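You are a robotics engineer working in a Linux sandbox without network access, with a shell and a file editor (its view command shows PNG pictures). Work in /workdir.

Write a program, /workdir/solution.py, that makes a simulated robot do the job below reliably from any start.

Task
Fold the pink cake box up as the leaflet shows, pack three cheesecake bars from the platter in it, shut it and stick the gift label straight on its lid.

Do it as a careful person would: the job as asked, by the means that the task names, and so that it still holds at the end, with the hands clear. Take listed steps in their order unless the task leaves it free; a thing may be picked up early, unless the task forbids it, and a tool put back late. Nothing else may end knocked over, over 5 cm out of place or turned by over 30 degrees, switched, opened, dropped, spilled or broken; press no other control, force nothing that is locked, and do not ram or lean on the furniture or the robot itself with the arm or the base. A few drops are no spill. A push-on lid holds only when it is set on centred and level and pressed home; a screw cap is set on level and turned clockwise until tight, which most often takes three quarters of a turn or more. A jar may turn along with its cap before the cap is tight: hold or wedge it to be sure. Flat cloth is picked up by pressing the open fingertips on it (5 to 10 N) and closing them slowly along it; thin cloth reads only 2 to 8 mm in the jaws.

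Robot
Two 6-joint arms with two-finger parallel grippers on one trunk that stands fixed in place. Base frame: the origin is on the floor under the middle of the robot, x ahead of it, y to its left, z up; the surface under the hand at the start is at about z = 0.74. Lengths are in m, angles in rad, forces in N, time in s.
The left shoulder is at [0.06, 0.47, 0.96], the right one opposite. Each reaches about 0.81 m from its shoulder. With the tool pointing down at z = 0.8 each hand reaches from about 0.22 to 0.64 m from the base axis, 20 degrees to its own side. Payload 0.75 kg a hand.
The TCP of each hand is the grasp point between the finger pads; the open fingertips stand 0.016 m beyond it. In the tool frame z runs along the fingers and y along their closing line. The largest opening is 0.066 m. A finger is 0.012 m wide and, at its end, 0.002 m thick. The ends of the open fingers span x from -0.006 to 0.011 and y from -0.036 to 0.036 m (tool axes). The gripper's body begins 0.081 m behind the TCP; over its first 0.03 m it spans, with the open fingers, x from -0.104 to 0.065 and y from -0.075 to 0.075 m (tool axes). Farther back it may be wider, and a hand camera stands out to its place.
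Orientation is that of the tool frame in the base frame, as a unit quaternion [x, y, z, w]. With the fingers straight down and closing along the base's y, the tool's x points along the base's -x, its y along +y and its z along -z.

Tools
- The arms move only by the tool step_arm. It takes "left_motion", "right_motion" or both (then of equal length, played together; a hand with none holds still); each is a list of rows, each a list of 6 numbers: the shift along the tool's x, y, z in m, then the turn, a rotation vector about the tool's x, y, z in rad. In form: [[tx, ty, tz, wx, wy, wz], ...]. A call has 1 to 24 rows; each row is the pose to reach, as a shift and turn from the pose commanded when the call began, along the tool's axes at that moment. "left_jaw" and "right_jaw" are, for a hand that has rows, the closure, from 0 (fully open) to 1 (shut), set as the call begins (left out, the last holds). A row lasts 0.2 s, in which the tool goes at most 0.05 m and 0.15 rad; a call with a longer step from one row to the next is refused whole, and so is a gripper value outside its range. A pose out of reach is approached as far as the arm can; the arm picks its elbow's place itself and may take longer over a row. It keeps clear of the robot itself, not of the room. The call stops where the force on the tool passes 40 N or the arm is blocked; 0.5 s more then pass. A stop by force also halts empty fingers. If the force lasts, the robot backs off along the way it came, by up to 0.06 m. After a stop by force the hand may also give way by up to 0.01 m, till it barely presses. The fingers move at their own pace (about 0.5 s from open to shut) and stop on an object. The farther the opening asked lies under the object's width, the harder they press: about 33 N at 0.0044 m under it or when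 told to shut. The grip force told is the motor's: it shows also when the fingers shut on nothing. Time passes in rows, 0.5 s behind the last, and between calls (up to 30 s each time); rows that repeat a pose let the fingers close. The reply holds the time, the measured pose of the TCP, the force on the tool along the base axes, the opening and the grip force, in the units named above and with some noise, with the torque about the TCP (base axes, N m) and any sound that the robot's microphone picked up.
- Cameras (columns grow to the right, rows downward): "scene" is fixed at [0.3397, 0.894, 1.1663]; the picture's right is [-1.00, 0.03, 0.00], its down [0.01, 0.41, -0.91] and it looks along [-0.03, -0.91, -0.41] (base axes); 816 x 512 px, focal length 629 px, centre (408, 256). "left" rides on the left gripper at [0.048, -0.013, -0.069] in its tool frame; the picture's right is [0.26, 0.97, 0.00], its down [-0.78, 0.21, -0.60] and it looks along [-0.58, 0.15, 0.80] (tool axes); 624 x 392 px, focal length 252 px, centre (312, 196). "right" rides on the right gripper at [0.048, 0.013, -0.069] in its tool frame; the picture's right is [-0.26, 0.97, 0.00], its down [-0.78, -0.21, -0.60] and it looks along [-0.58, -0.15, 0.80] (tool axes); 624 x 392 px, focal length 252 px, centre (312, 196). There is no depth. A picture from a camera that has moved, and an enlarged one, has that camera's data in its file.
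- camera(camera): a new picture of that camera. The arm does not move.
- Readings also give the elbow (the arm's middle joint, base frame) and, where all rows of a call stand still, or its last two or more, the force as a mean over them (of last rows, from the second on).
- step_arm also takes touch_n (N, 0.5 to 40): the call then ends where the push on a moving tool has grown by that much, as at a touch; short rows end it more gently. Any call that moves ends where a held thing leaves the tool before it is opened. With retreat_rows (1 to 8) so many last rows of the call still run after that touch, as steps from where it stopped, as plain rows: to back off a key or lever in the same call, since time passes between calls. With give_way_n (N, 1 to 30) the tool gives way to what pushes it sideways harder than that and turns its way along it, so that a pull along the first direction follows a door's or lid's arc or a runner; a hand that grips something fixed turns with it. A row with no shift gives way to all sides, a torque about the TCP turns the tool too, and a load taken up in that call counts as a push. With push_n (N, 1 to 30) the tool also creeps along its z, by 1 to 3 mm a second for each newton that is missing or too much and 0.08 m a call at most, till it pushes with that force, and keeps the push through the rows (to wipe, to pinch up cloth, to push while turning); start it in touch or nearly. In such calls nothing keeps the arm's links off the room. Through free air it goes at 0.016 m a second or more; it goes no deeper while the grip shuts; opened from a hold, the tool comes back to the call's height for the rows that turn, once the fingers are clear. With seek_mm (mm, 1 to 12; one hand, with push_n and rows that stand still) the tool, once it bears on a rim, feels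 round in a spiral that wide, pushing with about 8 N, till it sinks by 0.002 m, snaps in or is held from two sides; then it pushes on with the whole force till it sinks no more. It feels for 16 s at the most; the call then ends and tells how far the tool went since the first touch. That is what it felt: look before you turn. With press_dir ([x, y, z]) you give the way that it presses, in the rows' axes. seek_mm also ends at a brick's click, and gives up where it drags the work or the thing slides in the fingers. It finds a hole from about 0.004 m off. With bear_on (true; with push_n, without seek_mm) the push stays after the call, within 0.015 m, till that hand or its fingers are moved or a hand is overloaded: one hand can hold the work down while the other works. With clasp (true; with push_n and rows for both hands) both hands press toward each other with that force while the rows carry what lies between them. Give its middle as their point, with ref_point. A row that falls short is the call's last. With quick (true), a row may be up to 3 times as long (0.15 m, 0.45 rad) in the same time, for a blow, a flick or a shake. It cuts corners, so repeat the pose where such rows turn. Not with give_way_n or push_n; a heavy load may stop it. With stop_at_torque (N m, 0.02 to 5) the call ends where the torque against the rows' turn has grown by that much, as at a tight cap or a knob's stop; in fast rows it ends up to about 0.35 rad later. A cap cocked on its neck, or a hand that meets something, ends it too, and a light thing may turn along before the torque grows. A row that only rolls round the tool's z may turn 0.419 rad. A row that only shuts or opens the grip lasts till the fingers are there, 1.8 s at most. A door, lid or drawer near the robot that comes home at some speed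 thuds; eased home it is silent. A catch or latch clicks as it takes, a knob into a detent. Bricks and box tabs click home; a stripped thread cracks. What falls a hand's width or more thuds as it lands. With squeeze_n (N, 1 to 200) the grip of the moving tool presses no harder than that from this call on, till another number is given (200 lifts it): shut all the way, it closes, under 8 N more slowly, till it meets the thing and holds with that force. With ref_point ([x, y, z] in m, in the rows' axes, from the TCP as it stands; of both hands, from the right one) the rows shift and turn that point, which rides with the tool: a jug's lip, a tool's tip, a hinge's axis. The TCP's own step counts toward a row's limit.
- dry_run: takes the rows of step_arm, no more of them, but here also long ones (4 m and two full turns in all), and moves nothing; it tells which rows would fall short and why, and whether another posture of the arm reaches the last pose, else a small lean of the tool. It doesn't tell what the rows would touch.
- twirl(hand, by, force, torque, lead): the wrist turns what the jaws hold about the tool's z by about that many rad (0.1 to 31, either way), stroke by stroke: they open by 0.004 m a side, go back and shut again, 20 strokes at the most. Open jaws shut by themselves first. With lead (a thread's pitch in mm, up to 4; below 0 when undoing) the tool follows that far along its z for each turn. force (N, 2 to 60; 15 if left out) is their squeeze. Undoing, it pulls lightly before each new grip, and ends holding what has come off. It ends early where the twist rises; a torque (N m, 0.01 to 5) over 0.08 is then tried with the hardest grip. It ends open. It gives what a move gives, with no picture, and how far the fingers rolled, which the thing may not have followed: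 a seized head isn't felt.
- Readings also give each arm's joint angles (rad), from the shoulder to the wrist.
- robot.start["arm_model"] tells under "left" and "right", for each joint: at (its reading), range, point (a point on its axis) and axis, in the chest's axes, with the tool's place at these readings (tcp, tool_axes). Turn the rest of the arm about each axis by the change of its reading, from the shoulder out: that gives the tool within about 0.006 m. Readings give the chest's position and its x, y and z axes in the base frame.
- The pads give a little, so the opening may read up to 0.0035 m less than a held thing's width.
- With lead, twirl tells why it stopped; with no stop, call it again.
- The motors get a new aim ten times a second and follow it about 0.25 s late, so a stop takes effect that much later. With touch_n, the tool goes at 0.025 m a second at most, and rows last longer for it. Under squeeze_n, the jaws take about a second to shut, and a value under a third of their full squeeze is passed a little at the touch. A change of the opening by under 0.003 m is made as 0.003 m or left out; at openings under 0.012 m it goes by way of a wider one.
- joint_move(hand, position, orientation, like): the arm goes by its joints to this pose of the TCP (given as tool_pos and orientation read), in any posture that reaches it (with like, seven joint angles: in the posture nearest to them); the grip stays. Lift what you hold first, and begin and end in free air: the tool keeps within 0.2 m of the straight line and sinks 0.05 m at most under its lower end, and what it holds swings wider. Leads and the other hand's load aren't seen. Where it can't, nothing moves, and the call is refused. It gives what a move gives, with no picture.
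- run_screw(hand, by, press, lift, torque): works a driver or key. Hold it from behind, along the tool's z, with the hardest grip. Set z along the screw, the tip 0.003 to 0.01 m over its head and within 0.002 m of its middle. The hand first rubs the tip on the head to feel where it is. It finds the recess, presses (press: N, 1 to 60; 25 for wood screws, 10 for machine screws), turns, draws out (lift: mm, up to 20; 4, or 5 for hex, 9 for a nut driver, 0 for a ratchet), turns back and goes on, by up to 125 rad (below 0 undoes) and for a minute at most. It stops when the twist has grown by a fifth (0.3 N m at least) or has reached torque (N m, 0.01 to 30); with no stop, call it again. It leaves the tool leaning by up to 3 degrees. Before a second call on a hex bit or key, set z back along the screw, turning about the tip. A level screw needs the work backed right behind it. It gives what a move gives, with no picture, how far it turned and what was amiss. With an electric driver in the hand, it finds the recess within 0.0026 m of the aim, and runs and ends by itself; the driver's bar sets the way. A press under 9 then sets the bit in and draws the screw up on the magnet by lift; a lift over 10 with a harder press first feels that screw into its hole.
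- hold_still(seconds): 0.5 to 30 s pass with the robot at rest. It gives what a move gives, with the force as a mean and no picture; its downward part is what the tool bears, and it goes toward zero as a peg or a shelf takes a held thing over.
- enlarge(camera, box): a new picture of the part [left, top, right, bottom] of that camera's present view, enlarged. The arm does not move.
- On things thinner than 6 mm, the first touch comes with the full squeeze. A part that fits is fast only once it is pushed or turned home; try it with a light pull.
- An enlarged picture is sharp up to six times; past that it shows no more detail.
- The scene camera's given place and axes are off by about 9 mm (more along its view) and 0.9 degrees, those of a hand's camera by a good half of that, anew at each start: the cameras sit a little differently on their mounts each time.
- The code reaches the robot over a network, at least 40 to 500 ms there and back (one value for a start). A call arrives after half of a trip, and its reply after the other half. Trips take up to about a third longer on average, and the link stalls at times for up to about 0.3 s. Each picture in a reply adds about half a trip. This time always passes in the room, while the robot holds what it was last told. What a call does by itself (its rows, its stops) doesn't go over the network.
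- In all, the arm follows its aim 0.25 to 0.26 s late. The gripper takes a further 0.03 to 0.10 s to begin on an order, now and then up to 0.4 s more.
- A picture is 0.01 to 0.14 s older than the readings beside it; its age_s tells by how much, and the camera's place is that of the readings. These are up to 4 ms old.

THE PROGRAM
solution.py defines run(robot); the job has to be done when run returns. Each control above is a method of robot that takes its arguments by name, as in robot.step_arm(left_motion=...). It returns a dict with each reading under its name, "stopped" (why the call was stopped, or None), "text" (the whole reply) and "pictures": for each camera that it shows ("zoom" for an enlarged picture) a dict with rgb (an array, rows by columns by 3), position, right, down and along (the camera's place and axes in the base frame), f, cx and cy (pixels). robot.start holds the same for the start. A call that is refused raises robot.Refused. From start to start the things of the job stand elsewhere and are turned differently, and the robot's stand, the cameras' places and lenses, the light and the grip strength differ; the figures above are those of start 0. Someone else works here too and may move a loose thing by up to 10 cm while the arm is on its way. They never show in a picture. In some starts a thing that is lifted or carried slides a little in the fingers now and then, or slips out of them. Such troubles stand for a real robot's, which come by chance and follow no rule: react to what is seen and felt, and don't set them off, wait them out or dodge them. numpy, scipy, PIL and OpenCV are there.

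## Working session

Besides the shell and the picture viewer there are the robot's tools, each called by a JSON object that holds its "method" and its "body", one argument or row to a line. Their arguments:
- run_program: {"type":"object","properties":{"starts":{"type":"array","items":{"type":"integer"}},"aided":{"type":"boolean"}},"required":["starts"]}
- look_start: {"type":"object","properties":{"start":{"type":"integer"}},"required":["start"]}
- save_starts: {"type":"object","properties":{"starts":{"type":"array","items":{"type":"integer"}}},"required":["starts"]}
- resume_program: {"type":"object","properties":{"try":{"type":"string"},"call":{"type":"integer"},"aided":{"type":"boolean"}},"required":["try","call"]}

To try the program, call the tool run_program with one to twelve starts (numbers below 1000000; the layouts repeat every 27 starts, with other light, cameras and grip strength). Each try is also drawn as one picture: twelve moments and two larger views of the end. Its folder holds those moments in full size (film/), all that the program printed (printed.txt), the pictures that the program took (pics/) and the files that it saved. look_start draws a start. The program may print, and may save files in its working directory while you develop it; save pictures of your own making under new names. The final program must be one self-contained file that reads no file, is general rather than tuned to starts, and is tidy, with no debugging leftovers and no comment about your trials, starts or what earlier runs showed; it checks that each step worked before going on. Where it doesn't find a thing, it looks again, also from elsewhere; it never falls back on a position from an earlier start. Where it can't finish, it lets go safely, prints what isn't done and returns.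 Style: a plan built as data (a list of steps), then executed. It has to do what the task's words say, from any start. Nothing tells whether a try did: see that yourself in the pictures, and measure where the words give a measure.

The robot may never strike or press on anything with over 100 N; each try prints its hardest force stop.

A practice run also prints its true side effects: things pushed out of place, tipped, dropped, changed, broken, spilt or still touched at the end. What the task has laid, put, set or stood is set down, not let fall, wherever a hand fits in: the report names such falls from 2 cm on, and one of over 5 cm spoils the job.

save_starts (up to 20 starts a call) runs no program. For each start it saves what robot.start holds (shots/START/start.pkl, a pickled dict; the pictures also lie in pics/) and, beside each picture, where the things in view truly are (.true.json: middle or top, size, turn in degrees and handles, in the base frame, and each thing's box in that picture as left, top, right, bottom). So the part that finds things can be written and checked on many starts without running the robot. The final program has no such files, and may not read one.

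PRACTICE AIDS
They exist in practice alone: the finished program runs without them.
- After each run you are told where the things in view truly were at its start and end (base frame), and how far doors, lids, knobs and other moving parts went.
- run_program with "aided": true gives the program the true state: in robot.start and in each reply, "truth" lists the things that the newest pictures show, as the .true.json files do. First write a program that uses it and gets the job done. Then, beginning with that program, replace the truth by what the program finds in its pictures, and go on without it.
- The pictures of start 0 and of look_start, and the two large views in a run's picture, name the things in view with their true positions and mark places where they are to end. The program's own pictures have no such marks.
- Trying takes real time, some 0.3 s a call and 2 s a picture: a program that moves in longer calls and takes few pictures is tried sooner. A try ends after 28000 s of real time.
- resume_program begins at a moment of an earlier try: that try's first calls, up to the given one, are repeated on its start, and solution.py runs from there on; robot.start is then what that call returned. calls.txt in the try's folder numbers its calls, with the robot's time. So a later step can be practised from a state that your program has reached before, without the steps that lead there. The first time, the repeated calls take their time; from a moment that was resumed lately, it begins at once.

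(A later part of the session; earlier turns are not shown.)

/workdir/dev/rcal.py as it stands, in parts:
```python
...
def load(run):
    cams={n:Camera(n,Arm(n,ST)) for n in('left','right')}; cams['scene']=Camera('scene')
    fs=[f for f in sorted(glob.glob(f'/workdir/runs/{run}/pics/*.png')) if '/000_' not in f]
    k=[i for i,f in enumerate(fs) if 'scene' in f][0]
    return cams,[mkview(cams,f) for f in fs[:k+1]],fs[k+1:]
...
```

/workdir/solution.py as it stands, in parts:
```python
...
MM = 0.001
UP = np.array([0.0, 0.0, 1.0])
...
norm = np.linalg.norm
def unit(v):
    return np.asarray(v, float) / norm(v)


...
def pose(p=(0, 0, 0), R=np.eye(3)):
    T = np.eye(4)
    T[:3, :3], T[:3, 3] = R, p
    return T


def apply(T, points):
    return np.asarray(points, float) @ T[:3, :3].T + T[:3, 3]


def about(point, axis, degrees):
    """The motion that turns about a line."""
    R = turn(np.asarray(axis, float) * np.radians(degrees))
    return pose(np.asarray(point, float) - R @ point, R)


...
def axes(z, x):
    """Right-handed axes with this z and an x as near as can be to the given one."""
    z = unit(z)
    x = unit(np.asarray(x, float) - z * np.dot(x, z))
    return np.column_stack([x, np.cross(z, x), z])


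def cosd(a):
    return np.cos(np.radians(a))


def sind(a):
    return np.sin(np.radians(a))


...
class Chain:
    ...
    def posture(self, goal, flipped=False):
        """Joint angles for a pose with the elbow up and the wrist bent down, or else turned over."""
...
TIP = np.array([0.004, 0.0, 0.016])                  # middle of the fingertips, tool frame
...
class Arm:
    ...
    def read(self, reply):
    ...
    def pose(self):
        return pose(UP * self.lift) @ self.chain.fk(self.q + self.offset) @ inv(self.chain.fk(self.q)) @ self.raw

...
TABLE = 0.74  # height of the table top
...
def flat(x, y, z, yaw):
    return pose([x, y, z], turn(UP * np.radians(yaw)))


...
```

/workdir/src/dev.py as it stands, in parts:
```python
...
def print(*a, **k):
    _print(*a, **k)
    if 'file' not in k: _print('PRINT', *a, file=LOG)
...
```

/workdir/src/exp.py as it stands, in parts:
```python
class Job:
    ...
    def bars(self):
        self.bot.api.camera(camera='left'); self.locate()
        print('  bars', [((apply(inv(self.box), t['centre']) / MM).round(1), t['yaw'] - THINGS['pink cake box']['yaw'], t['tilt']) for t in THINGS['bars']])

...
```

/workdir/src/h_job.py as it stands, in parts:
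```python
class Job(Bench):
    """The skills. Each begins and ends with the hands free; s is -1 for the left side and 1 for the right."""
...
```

```bash
cd /workdir; sed -n '/def peel_label/,/def stick_label/p' src/h_job.py; cat > /tmp/lay2.py <<'E'
import json,glob,sys,pickle,os
sys.path.insert(0,'/workdir')
from solution import *
class A: pass
L={}
for s in range(27):
    T={}; bars=[]
    for c in ['scene','left','right']:
        for t in json.load(open(f'/workdir/shots/{s}/pics/000_{c}.true.json'))['things']:
            if t['name']=='cheesecake bar':
                if t['centre'] not in [b['centre'] for b in bars]: bars.append(t)
            else: T[t['name']]=t
    api=A(); api.start=pickle.load(open(f'/workdir/shots/{s}/start.pkl','rb'))
    job=Job(api); arm=job.bot.left
    sh=arm.chain.points[1]
    l=T.get('gift label')
    L[s]=([(b['centre'],b['yaw']) for b in bars], l and (l['centre'],l['yaw']))
    print(s,sh.round(3),[(round(b['centre'][0],3),round(b['centre'][1],3),round(b['yaw']),'r%.3f'%norm(np.array(b['centre'][:2])-sh[:2])) for b in bars], 'L', l and (l['centre'][:2],round(l['yaw'])))
print(arm.chain.range, arm.chain.points)
pickle.dump(L,open('/tmp/L.pkl','wb'))
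E
python3 /tmp/lay2.py
```

```text
    def peel_label(self):
        """Turn up the end of the label that stands out from its feeder with one finger, pinch it and peel it off."""
        bot, right = self.bot, self.bot.right
        label = self.seek_label()
        for down in np.linspace(np.interp(label[0, 3], (0.3, 0.4), (78, 50)), 78, 8):  # steeper near the robot's stand
            postures = [right.chain.posture(on_label(label, y, z, down))[0] for y, z in ((-80, 60), (-30, 0), (0, 110))]
            if all(q[4] > 0.33 and abs(q[5]) < 2.3 for q in postures):
                break
        width = min(21 / cosd(down), 66)
        depth = 0.65 * width * cosd(down)
        under = lambda y, z=-depth: straddle(on_label(label, y, z, down), label[:3, 1], width)
        bot.swing(right, raised(drawn_back(under(-45), 50), 50), jaw=width)
        bot.settle(right, drawn_back(under(-45), 70))
        label = self.find_again(right, LABEL_PATTERN, label, 'label')
        bot.settle(right, drawn_back(under(-53), 25))
        bot.settle(right, under(-53), step=0.01)
        bot.insist(right, under(-40), along=label[:3, 1], most=1.5, within=2, step=0.005)
        bot.go(right, under(-37, 1), step=0.004, push=0)
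        bot.settle(right, on_label(label, -15 - 15 * cosd(down), 15 * sind(down), down), jaw=26)
        bot.go(right, *[right.goal] * 4, jaw=0, squeeze_n=200)
        bot.go(right, *[on_label(label, y, z, down) for y, z in ((-16, 40), (-5, 70), (0, 110))], step=0.005)

    def label_over_lid(self, pattern, frame):
        """How the label lies off a frame, as the left hand sees it from above."""
        self.bot.swing(self.bot.left, self.on(1, (-30, 20, 190), (-30, 0), (-1, 0)), jaw=66)
        for _, label in peaks(self.view('left'), pattern._replace(least=0.5), frame, 26, range(-20, 21), 1):
            return inv(frame) @ label
        raise Trouble('the label is not over the lid')

    def stick_label(self):
0 [0.06 0.47 0.96] [(0.346, 0.375, 53, 'r0.301'), (0.282, 0.42, 57, 'r0.227'), (0.41, 0.33, 58, 'r0.377')] L ([0.427, -0.271], -99)
1 [0.06 0.47 0.96] [(0.54, 0.376, 85, 'r0.489'), (0.462, 0.379, 89, 'r0.412'), (0.618, 0.372, 90, 'r0.566')] L ([0.458, -0.262], -83)
2 [0.06 0.47 0.96] [(0.336, 0.481, -50, 'r0.276'), (0.278, 0.428, -45, 'r0.222'), (0.394, 0.533, -46, 'r0.340')] L ([0.426, -0.362], -67)
3 [0.06 0.47 0.96] [(0.347, 0.299, 162, 'r0.334'), (0.4, 0.446, 163, 'r0.341'), (0.373, 0.372, 158, 'r0.328')] L ([0.426, -0.352], -114)
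4 [0.06 0.47 0.96] [(0.376, 0.536, 158, 'r0.323'), (0.343, 0.466, 153, 'r0.283'), (0.309, 0.395, 157, 'r0.260')] L ([0.482, -0.27], -87)
5 [0.06 0.47 0.96] [(0.465, 0.371, 20, 'r0.417'), (0.493, 0.299, 25, 'r0.465'), (0.436, 0.444, 24, 'r0.377')] L ([0.562, -0.331], -124)
6 [0.06 0.47 0.96] [(0.64, 0.398, -65, 'r0.584'), (0.568, 0.367, -69, 'r0.518'), (0.496, 0.337, -64, 'r0.456')] L ([0.418, -0.374], -85)
7 [0.06 0.47 0.96] [(0.48, 0.327, 114, 'r0.443'), (0.624, 0.387, 115, 'r0.570'), (0.552, 0.357, 110, 'r0.505')] L ([0.612, -0.272], -119)
8 [0.06 0.47 0.96] [(0.658, 0.396, 118, 'r0.603'), (0.516, 0.332, 117, 'r0.476'), (0.587, 0.364, 113, 'r0.538')] L ([0.535, -0.344], -87)
9 [0.06 0.47 0.96] [(0.443, 0.608, 154, 'r0.407'), (0.368, 0.471, 153, 'r0.308'), (0.406, 0.54, 149, 'r0.353')] L ([0.431, -0.289], -83)
10 [0.06 0.47 0.96] [(0.457, 0.436, 138, 'r0.398'), (0.347, 0.326, 137, 'r0.321'), (0.402, 0.381, 133, 'r0.353')] L ([0.288, -0.389], -75)
11 [0.06 0.47 0.96] [(0.357, 0.469, 18, 'r0.297'), (0.401, 0.319, 19, 'r0.373'), (0.379, 0.394, 14, 'r0.328')] L ([0.408, -0.407], -116)
12 [0.06 0.47 0.96] [(0.355, 0.311, 13, 'r0.335'), (0.341, 0.388, 8, 'r0.292'), (0.327, 0.464, 12, 'r0.267')] L ([0.554, -0.309], -93)
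13 [0.06 0.47 0.96] [(0.352, 0.317, -47, 'r0.329'), (0.412, 0.368, -52, 'r0.366'), (0.471, 0.418, -48, 'r0.414')] L ([0.454, -0.274], -124)
14 [0.06 0.47 0.96] [(0.573, 0.364, 88, 'r0.524'), (0.651, 0.365, 93, 'r0.600'), (0.495, 0.364, 92, 'r0.447')] L ([0.356, -0.281], -120)
15 [0.06 0.47 0.96] [(0.485, 0.307, 89, 'r0.455'), (0.407, 0.306, 93, 'r0.384'), (0.563, 0.309, 94, 'r0.528')] L ([0.433, -0.403], -64)
16 [0.06 0.47 0.96] [(0.476, 0.357, -21, 'r0.431'), (0.539, 0.5, -22, 'r0.480'), (0.507, 0.428, -26, 'r0.449')] L ([0.413, -0.272], -124)
17 [0.06 0.47 0.96] [(0.31, 0.438, 34, 'r0.252'), (0.393, 0.306, 35, 'r0.371'), (0.352, 0.372, 30, 'r0.308')] L ([0.459, -0.411], -94)
18 [0.06 0.47 0.96] [(0.419, 0.403, -76, 'r0.365'), (0.496, 0.418, -81, 'r0.439'), (0.572, 0.432, -77, 'r0.514')] L ([0.448, -0.324], -115)
19 [0.06 0.47 0.96] [(0.427, 0.327, -80, 'r0.394'), (0.35, 0.316, -84, 'r0.328'), (0.273, 0.305, -79, 'r0.269')] L ([0.342, -0.399], -118)
20 [0.06 0.47 0.96] [(0.506, 0.429, -58, 'r0.448'), (0.371, 0.351, -57, 'r0.333'), (0.439, 0.39, -62, 'r0.387')] L ([0.538, -0.342], -87)
21 [0.06 0.47 0.96] [(0.622, 0.351, 108, 'r0.574'), (0.471, 0.31, 107, 'r0.441'), (0.547, 0.331, 103, 'r0.506')] L ([0.437, -0.317], -98)
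22 [0.06 0.47 0.96] [(0.491, 0.385, 24, 'r0.439'), (0.436, 0.53, 23, 'r0.381'), (0.463, 0.457, 19, 'r0.403')] L ([0.341, -0.366], -64)
23 [0.06 0.47 0.96] [(0.305, 0.433, -174, 'r0.248'), (0.314, 0.278, -175, 'r0.318'), (0.31, 0.356, -179, 'r0.275')] L ([0.533, -0.32], -78)
24 [0.06 0.47 0.96] [(0.352, 0.412, 137, 'r0.298'), (0.3, 0.353, 141, 'r0.267'), (0.403, 0.47, 142, 'r0.343')] L ([0.538, -0.252], -94)
25 [0.06 0.47 0.96] [(0.422, 0.435, 1, 'r0.363'), (0.42, 0.279, 2, 'r0.407'), (0.421, 0.357, -3, 'r0.378')] L ([0.52, -0.389], -59)
26 [0.06 0.47 0.96] [(0.602, 0.51, 158, 'r0.543'), (0.535, 0.369, 157, 'r0.485'), (0.568, 0.439, 153, 'r0.509')] L ([0.444, -0.277], -123)
[[-3.05433  3.05433]
 [-1.81514  1.22173]
 [ 0.03491  3.10669]
 [-3.05433  3.05433]
 [-1.8326   2.19911]
 [-3.05433  3.05433]] [[0.060188   0.470076   0.912     ]
 [0.060188   0.470076   0.96      ]
 [0.131377   0.44254752 1.2562    ]
 [0.3152486  0.37147396 1.222     ]
 [0.40713444 0.3360372  1.2049    ]
 [0.40523472 0.33673796 1.1002    ]]
```

```bash
cd /workdir; cat > /tmp/reach4.py <<'E'
import pickle,sys,os
sys.path.insert(0,'/workdir'); os.chdir('/tmp')
from solution import *
class A: pass
api=A(); api.start=pickle.load(open('/workdir/shots/1/start.pkl','rb'))
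job=Job(api); arm=job.bot.left
L=pickle.load(open('/tmp/L.pkl','rb'))
leaning = axes((0, sind(10), -cosd(10)), (0, 1, 0))
grip = lambda bar, z: bar @ pose([0, -8 * MM, TABLE + z * MM - bar[2, 3]], leaning) @ pose(-TIP)
sh=arm.chain.points[1]
def tilted(T,t):
    p=apply(T,TIP); out=unit((p-sh)*[1,1,0])
    return about(p,np.cross(out,UP),t)@T
for s in (1,6,8,14,21,26,15):
    c,y=max(L[s][0],key=lambda b:norm(np.array(b[0][:2])-sh[:2]))
    for d in (90,-90):
        row=[]
        for t in (0,5,10,15,20):
            out=unit((np.array(c)-sh)*[1,1,0])
            ok=-99
            for e in range(-40,100,4):
                bar=flat(*(np.array(c)+out*e*MM),y+d)
                r=[arm.chain.posture(tilted(grip(bar,z),t)) for z in (15,100)]
                if max(m for q,m in r)>0.001: break
                ok=e; q=r[0][0]
            row.append(f'{t}:{ok}')
        print(s,c,round(y),d,row,q.round(2))
for s in (0,2,23,17,4,12,19,24,11):
    c,y=min(L[s][0],key=lambda b:norm(np.array(b[0][:2])-sh[:2]))
    for d in (90,-90):
        bar=flat(*c,y+d); T=grip(bar,15); q,m=arm.chain.posture(T)
        print(s,c,round(y),d,q.round(2),round(m*1000),'tcp',T[:3,3].round(3),'tail',apply(T,[-0.104,0,-0.081]).round(3), 'r tail %.3f'%norm((apply(T,[-0.104,0,-0.081])-sh)[:2]))
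E
python3 /tmp/reach4.py; cat runs/104_start216/printed.txt; python3 - <<'E'
import re
print(open('/workdir/src/f_room.py').read())
E
```

```text
1 [0.618, 0.372, 0.758] 90 90 ['0:36', '5:56', '10:72', '15:92', '20:96'] [0.09 1.12 0.74 0.25 0.93 1.52]
1 [0.618, 0.372, 0.758] 90 -90 ['0:20', '5:40', '10:56', '15:76', '20:92'] [ 0.25  1.2   0.56 -0.22  1.09 -1.21]
6 [0.64, 0.398, 0.758] -65 90 ['0:-16', '5:4', '10:24', '15:40', '20:60'] [ 0.19  1.22  0.51 -0.18  1.17 -0.87]
6 [0.64, 0.398, 0.758] -65 -90 ['0:36', '5:56', '10:72', '15:92', '20:96'] [0.05 1.14 0.73 0.23 0.86 1.92]
8 [0.658, 0.396, 0.758] 118 90 ['0:20', '5:40', '10:56', '15:76', '20:88'] [0.06 1.19 0.62 0.22 0.91 1.99]
8 [0.658, 0.396, 0.758] 118 -90 ['0:-36', '5:-16', '10:4', '15:20', '20:40'] [ 0.19  1.21  0.51 -0.17  1.18 -0.82]
14 [0.651, 0.365, 0.758] 93 90 ['0:8', '5:24', '10:44', '15:60', '20:76'] [0.1  1.2  0.57 0.23 1.   1.6 ]
14 [0.651, 0.365, 0.758] 93 -90 ['0:-16', '5:4', '10:20', '15:40', '20:56'] [ 0.25  1.2   0.55 -0.21  1.1  -1.16]
21 [0.622, 0.351, 0.758] 108 90 ['0:48', '5:64', '10:80', '15:96', '20:96'] [0.13 1.09 0.82 0.25 0.82 1.86]
21 [0.622, 0.351, 0.758] 108 -90 ['0:-4', '5:16', '10:36', '15:52', '20:72'] [ 0.28  1.22  0.5  -0.18  1.17 -0.9 ]
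26 [0.602, 0.51, 0.758] 158 90 ['0:96', '5:96', '10:96', '15:96', '20:96'] [-0.12  0.9   1.24  0.19  0.51  2.48]
26 [0.602, 0.51, 0.758] 158 -90 ['0:8', '5:28', '10:48', '15:64', '20:84'] [-0.04  1.2   0.53 -0.09  1.23 -0.39]
15 [0.563, 0.309, 0.758] 94 90 ['0:88', '5:96', '10:96', '15:96', '20:96'] [0.23 0.92 1.16 0.31 0.68 1.63]
15 [0.563, 0.309, 0.758] 94 -90 ['0:48', '5:68', '10:84', '15:96', '20:96'] [ 0.39  1.04  0.88 -0.22  0.96 -0.98]
0 [0.282, 0.42, 0.758] 57 90 [0.03 0.22 2.49 0.3  0.54 0.77] 0 tcp [0.29  0.432 0.77 ] tail [0.353 0.53  0.832] r tail 0.299
0 [0.282, 0.42, 0.758] 57 -90 [ 0.44  0.16  2.61 -0.48  0.38 -1.26] 0 tcp [0.274 0.408 0.77 ] tail [0.211 0.31  0.832] r tail 0.219
2 [0.278, 0.428, 0.758] -45 90 [ 0.29  0.25  2.44 -0.14  0.62 -0.37] 0 tcp [0.288 0.418 0.77 ] tail [0.371 0.335 0.832] r tail 0.339
2 [0.278, 0.428, 0.758] -45 -90 [0.04 0.11 2.72 0.58 0.22 1.83] 0 tcp [0.268 0.438 0.77 ] tail [0.185 0.521 0.832] r tail 0.135
23 [0.305, 0.433, 0.758] -174 90 [ 0.21  0.14  2.66 -0.3   0.18 -2.53] 0 tcp [0.29  0.431 0.77 ] tail [0.175 0.419 0.832] r tail 0.125
23 [0.305, 0.433, 0.758] -174 -90 [0.11 0.31 2.32 0.06 0.69 0.16] 0 tcp [0.32  0.435 0.77 ] tail [0.435 0.447 0.832] r tail 0.376
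17 [0.31, 0.438, 0.758] 34 90 [0.01 0.3  2.34 0.16 0.66 0.47] 0 tcp [0.322 0.446 0.77 ] tail [0.419 0.511 0.832] r tail 0.361
17 [0.31, 0.438, 0.758] 34 -90 [ 0.28  0.17  2.6  -0.49  0.29 -1.81] 0 tcp [0.298 0.43  0.77 ] tail [0.201 0.365 0.832] r tail 0.176
4 [0.309, 0.395, 0.758] 157 90 [0.27 0.15 2.63 0.13 0.19 2.88] 0 tcp [0.295 0.401 0.77 ] tail [0.188 0.446 0.832] r tail 0.130
4 [0.309, 0.395, 0.758] 157 -90 [ 0.31  0.33  2.27 -0.02  0.71 -0.07] 0 tcp [0.323 0.389 0.77 ] tail [0.43  0.344 0.832] r tail 0.391
12 [0.327, 0.464, 0.758] 12 90 [-0.01  0.35  2.24  0.05  0.72  0.15] 0 tcp [0.341 0.467 0.77 ] tail [0.455 0.491 0.832] r tail 0.396
12 [0.327, 0.464, 0.758] 12 -90 [ 0.07  0.17  2.6  -0.23  0.21 -2.64] 0 tcp [0.313 0.461 0.77 ] tail [0.199 0.437 0.832] r tail 0.142
19 [0.273, 0.305, 0.758] -79 90 [ 0.76  0.33  2.27 -0.16  0.69 -0.48] 0 tcp [0.276 0.291 0.77 ] tail [0.298 0.176 0.832] r tail 0.378
19 [0.273, 0.305, 0.758] -79 -90 [0.52 0.2  2.54 0.44 0.32 1.87] 0 tcp [0.27  0.319 0.77 ] tail [0.248 0.434 0.832] r tail 0.191
24 [0.3, 0.353, 0.758] 141 90 [0.4  0.17 2.6  0.23 0.21 2.64] 0 tcp [0.289 0.362 0.77 ] tail [0.198 0.436 0.832] r tail 0.142
24 [0.3, 0.353, 0.758] 141 -90 [ 0.49  0.35  2.24 -0.05  0.72 -0.15] 0 tcp [0.311 0.344 0.77 ] tail [0.402 0.27  0.832] r tail 0.396
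11 [0.357, 0.469, 0.758] 18 90 [-0.04  0.4   2.13  0.07  0.78  0.22] 0 tcp [0.371 0.474 0.77 ] tail [0.482 0.51  0.832] r tail 0.423
11 [0.357, 0.469, 0.758] 18 -90 [ 0.06  0.23  2.49 -0.24  0.27 -2.54] 0 tcp [0.343 0.464 0.77 ] tail [0.232 0.428 0.832] r tail 0.177
raise the front wall more: a move fell short: stopped in row 1 (left hand): the force on the tool passed its limit at 40 N (the readings are from after the stop); the commanded pose is now the measured one
The box is folded, packed, shut and labelled.


class Room:
    """What stands round the box, as upright blocks: a frame, half the length and width, and two heights."""

    def __init__(self):
        self.blocks = {'robot': [(np.eye(4), (0.165, 1), 0.02, 0.125), (np.eye(4), (0.085, 1), -1, 1)]}

    def note_leaflet(self, foot):
        self.blocks['leaflet'] = [(foot @ pose([0.2, 0, 0]), (0.2, 0.3), -1, 0.1)]

    def note_label(self, label):
        self.blocks['feeder'] = [(label @ pose([0, 0.038, 0]), (0.06, 0.06), -1, 0.085), (label, LABEL / 2 * MM, 0.06, 0.085)]

    def note_bars(self, bars):
        self.blocks['platter'] = [(bar, (0.058, 0.045), -1, 0.045) for bar in bars]

    def clearance(self, points):
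        """The least level distance from the blocks of each set of points."""
        gaps, height = [], points[..., 2] - TABLE
        for frame, half, low, high in sum(self.blocks.values(), []):
            x, y = np.moveaxis(np.abs((points[..., :2] - frame[:2, 3]) @ frame[:2, :2]) - half, -1, 0)
            gap = np.hypot(np.maximum(x, 0), np.maximum(y, 0)) + np.minimum(np.maximum(x, y), 0)
            gaps.append(np.where((height > low) & (height < high), gap, 1).min(-1))
        return np.min(gaps, axis=0)

    def station(self, box, needs):
        """Where the box is best put to meet the first need that there is room for, or None if it stands well enough."""
        options = []
        for need in needs:
            places = np.stack(np.meshgrid(*map(np.linspace, need.low, need.high, (13, 15, 9))), -1).reshape(-1, 3)
            places = np.vstack([places, [*box.place[:2], -90 + wrap(box.place[2] + 90)]])
            gaps = self.clearance(placed(np.vstack([bulk(box), np.array(need.hands) * MM]), places))
            options.append((np.minimum(gaps, 0.02), places, need))
        gaps, places, need = max(options, key=lambda option: min(option[0][:-1].max(), 0.002))
        best = (gaps + 3 * np.minimum(gaps - 0.005, 0) - 0.12 * norm((places - need.best) * LEVER, axis=1))[:-1].argmax()
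        within = (np.abs(places[-1] - np.clip(places[-1], need.low, need.high)) < (0.007, 0.007, 2)).all()
        return None if within and gaps[-1] > min(gaps[best] - 0.006, 0.008) else places[best]

    def route(self, box, goal):
        """Frames that lead the box to a place, turning it the way round that keeps it the clearest."""
        side = np.arange(-12, 13) * 0.01
        offsets = np.stack(np.meshgrid(side, side, [0], indexing='ij'), -1)[:, :, 0]
        gaps = self.clearance(plane(slice(-0.2, 1, 0.005), slice(-0.8, 0.8, 0.005), TABLE)[:, :, None])
        points, sweep, routes = bulk(box), wrap(goal[2] - box.place[2]), []
        for sweep in [sweep] + [sweep - 360 * np.sign(sweep)] * int(abs(sweep) > 100):
            end = np.r_[goal[:2], box.place[2] + sweep]
            line = np.linspace(box.place, end, 3 + int(norm((end - box.place) * LEVER) / 0.012))
            totals = [1e9 * norm(offsets, axis=2)]
            for place in line[1:]:
                cells = (placed(points, place + offsets.reshape(-1, 3))[..., 1::-1] + (0.8, 0.2)) / 0.005
                crowding = np.maximum(0.02 - sample(gaps, cells).min(1), 0).reshape(totals[0].shape)
                totals.append(minimum_filter(totals[-1], 3) + 1 + (crowding / 0.003) ** 2 + (norm(offsets, axis=2) / 0.05) ** 2)
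            way = [offsets[12, 12]]
            for total in totals[-2::-1]:
                near = np.abs(offsets - way[0]).max(2) < 0.015
                way.insert(0, offsets[near][total[near].argmin()])
            way[1:-1] = gaussian_filter1d(np.array(way), 1, axis=0)[1:-1]
            routes.append((totals[-1][12, 12], line + way))
        return [Box(*place).frame for place in min(routes, key=lambda route: route[0])[1]]

    def grips(self, box, route):
        """Two spots on the flat card by which the left and the right hand can drag it farthest along a route,
        and the number of the route's frames that they are good for."""
        spots = flat_spots(box)
        tips = np.array([apply(frame, spots) for frame in route])
        x, y = tips[..., 0], tips[..., 1]
        free = (self.clearance(tips[:, :, None] + UPRIGHT_HAND) > 0.012) & (x > 0.27)
        left, right = (free & (np.hypot(x - 0.06, y + s * 0.47) < 0.58) for s in (-1, 1))
        apart = y[:, :, None] - y[:, None]
        count = np.logical_and.accumulate(left[:, :, None] & right[:, None] & (apart > 0.18)).sum(0)
        worth = count + np.minimum(apart[0], 0.3) - 0.5 * norm(spots[:, None] + spots[None], axis=2)
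        pair = np.unravel_index(worth.argmax(), worth.shape)
        return spots[list(pair)] / MM, count[pair]


LEVER = np.array([1, 1, 0.003])  # metres that the box's rim goes with each of x, y and yaw
UPRIGHT_HAND = np.array([(x, y * s, z) for x, y, z in ((-25, 30, 40), (25, 30, 40), (-26, 75, 78), (22, 75, 78), (-77, 25, 78),
                                                       (104, 21, 101)) for s in (-1, 1)]) * MM


def placed(points, places):
    """Points of the box, for the box at each of these places."""
    x, y, yaw = np.moveaxis(places, -1, 0)[..., None]
    u, v, w = points.T
    return np.stack(np.broadcast_arrays(x + u * cosd(yaw) - v * sind(yaw), y + u * sind(yaw) + v * cosd(yaw), TABLE + w), -1)


def bulk(box):
    """Points on the edges of the box as it is folded, in its own frame."""
    return apply(inv(box.frame), box.edges()[0][::4])


def flat_spots(box):
    """Spots well within the panels that lie on the table, and away from those that are raised."""
    frames, edges = box.frames(), apply(inv(box.frame), box.edges()[0])
    mask = np.zeros((600, 600), np.uint8)
    for name, panel in PANELS.items():
        if frames[name][2, 2] > cosd(10):
            cv2.fillPoly(mask, [np.round(panel[3]).astype(np.int32) + 300], 1)
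    inner = cv2.erode(cv2.dilate(mask, disc(5)), disc(45))
    spots = np.array([(x, y, 0) for x in range(-195, 196, 15) for y in range(-90, 271, 15) if inner[y + 300, x + 300]]) * MM
    raised = edges[edges[:, 2] > 0.012]
    return spots[(norm(spots[:, None, :2] - raised[:, :2], axis=2) > 0.025 + 0.8 * raised[:, 2]).all(1)]
```

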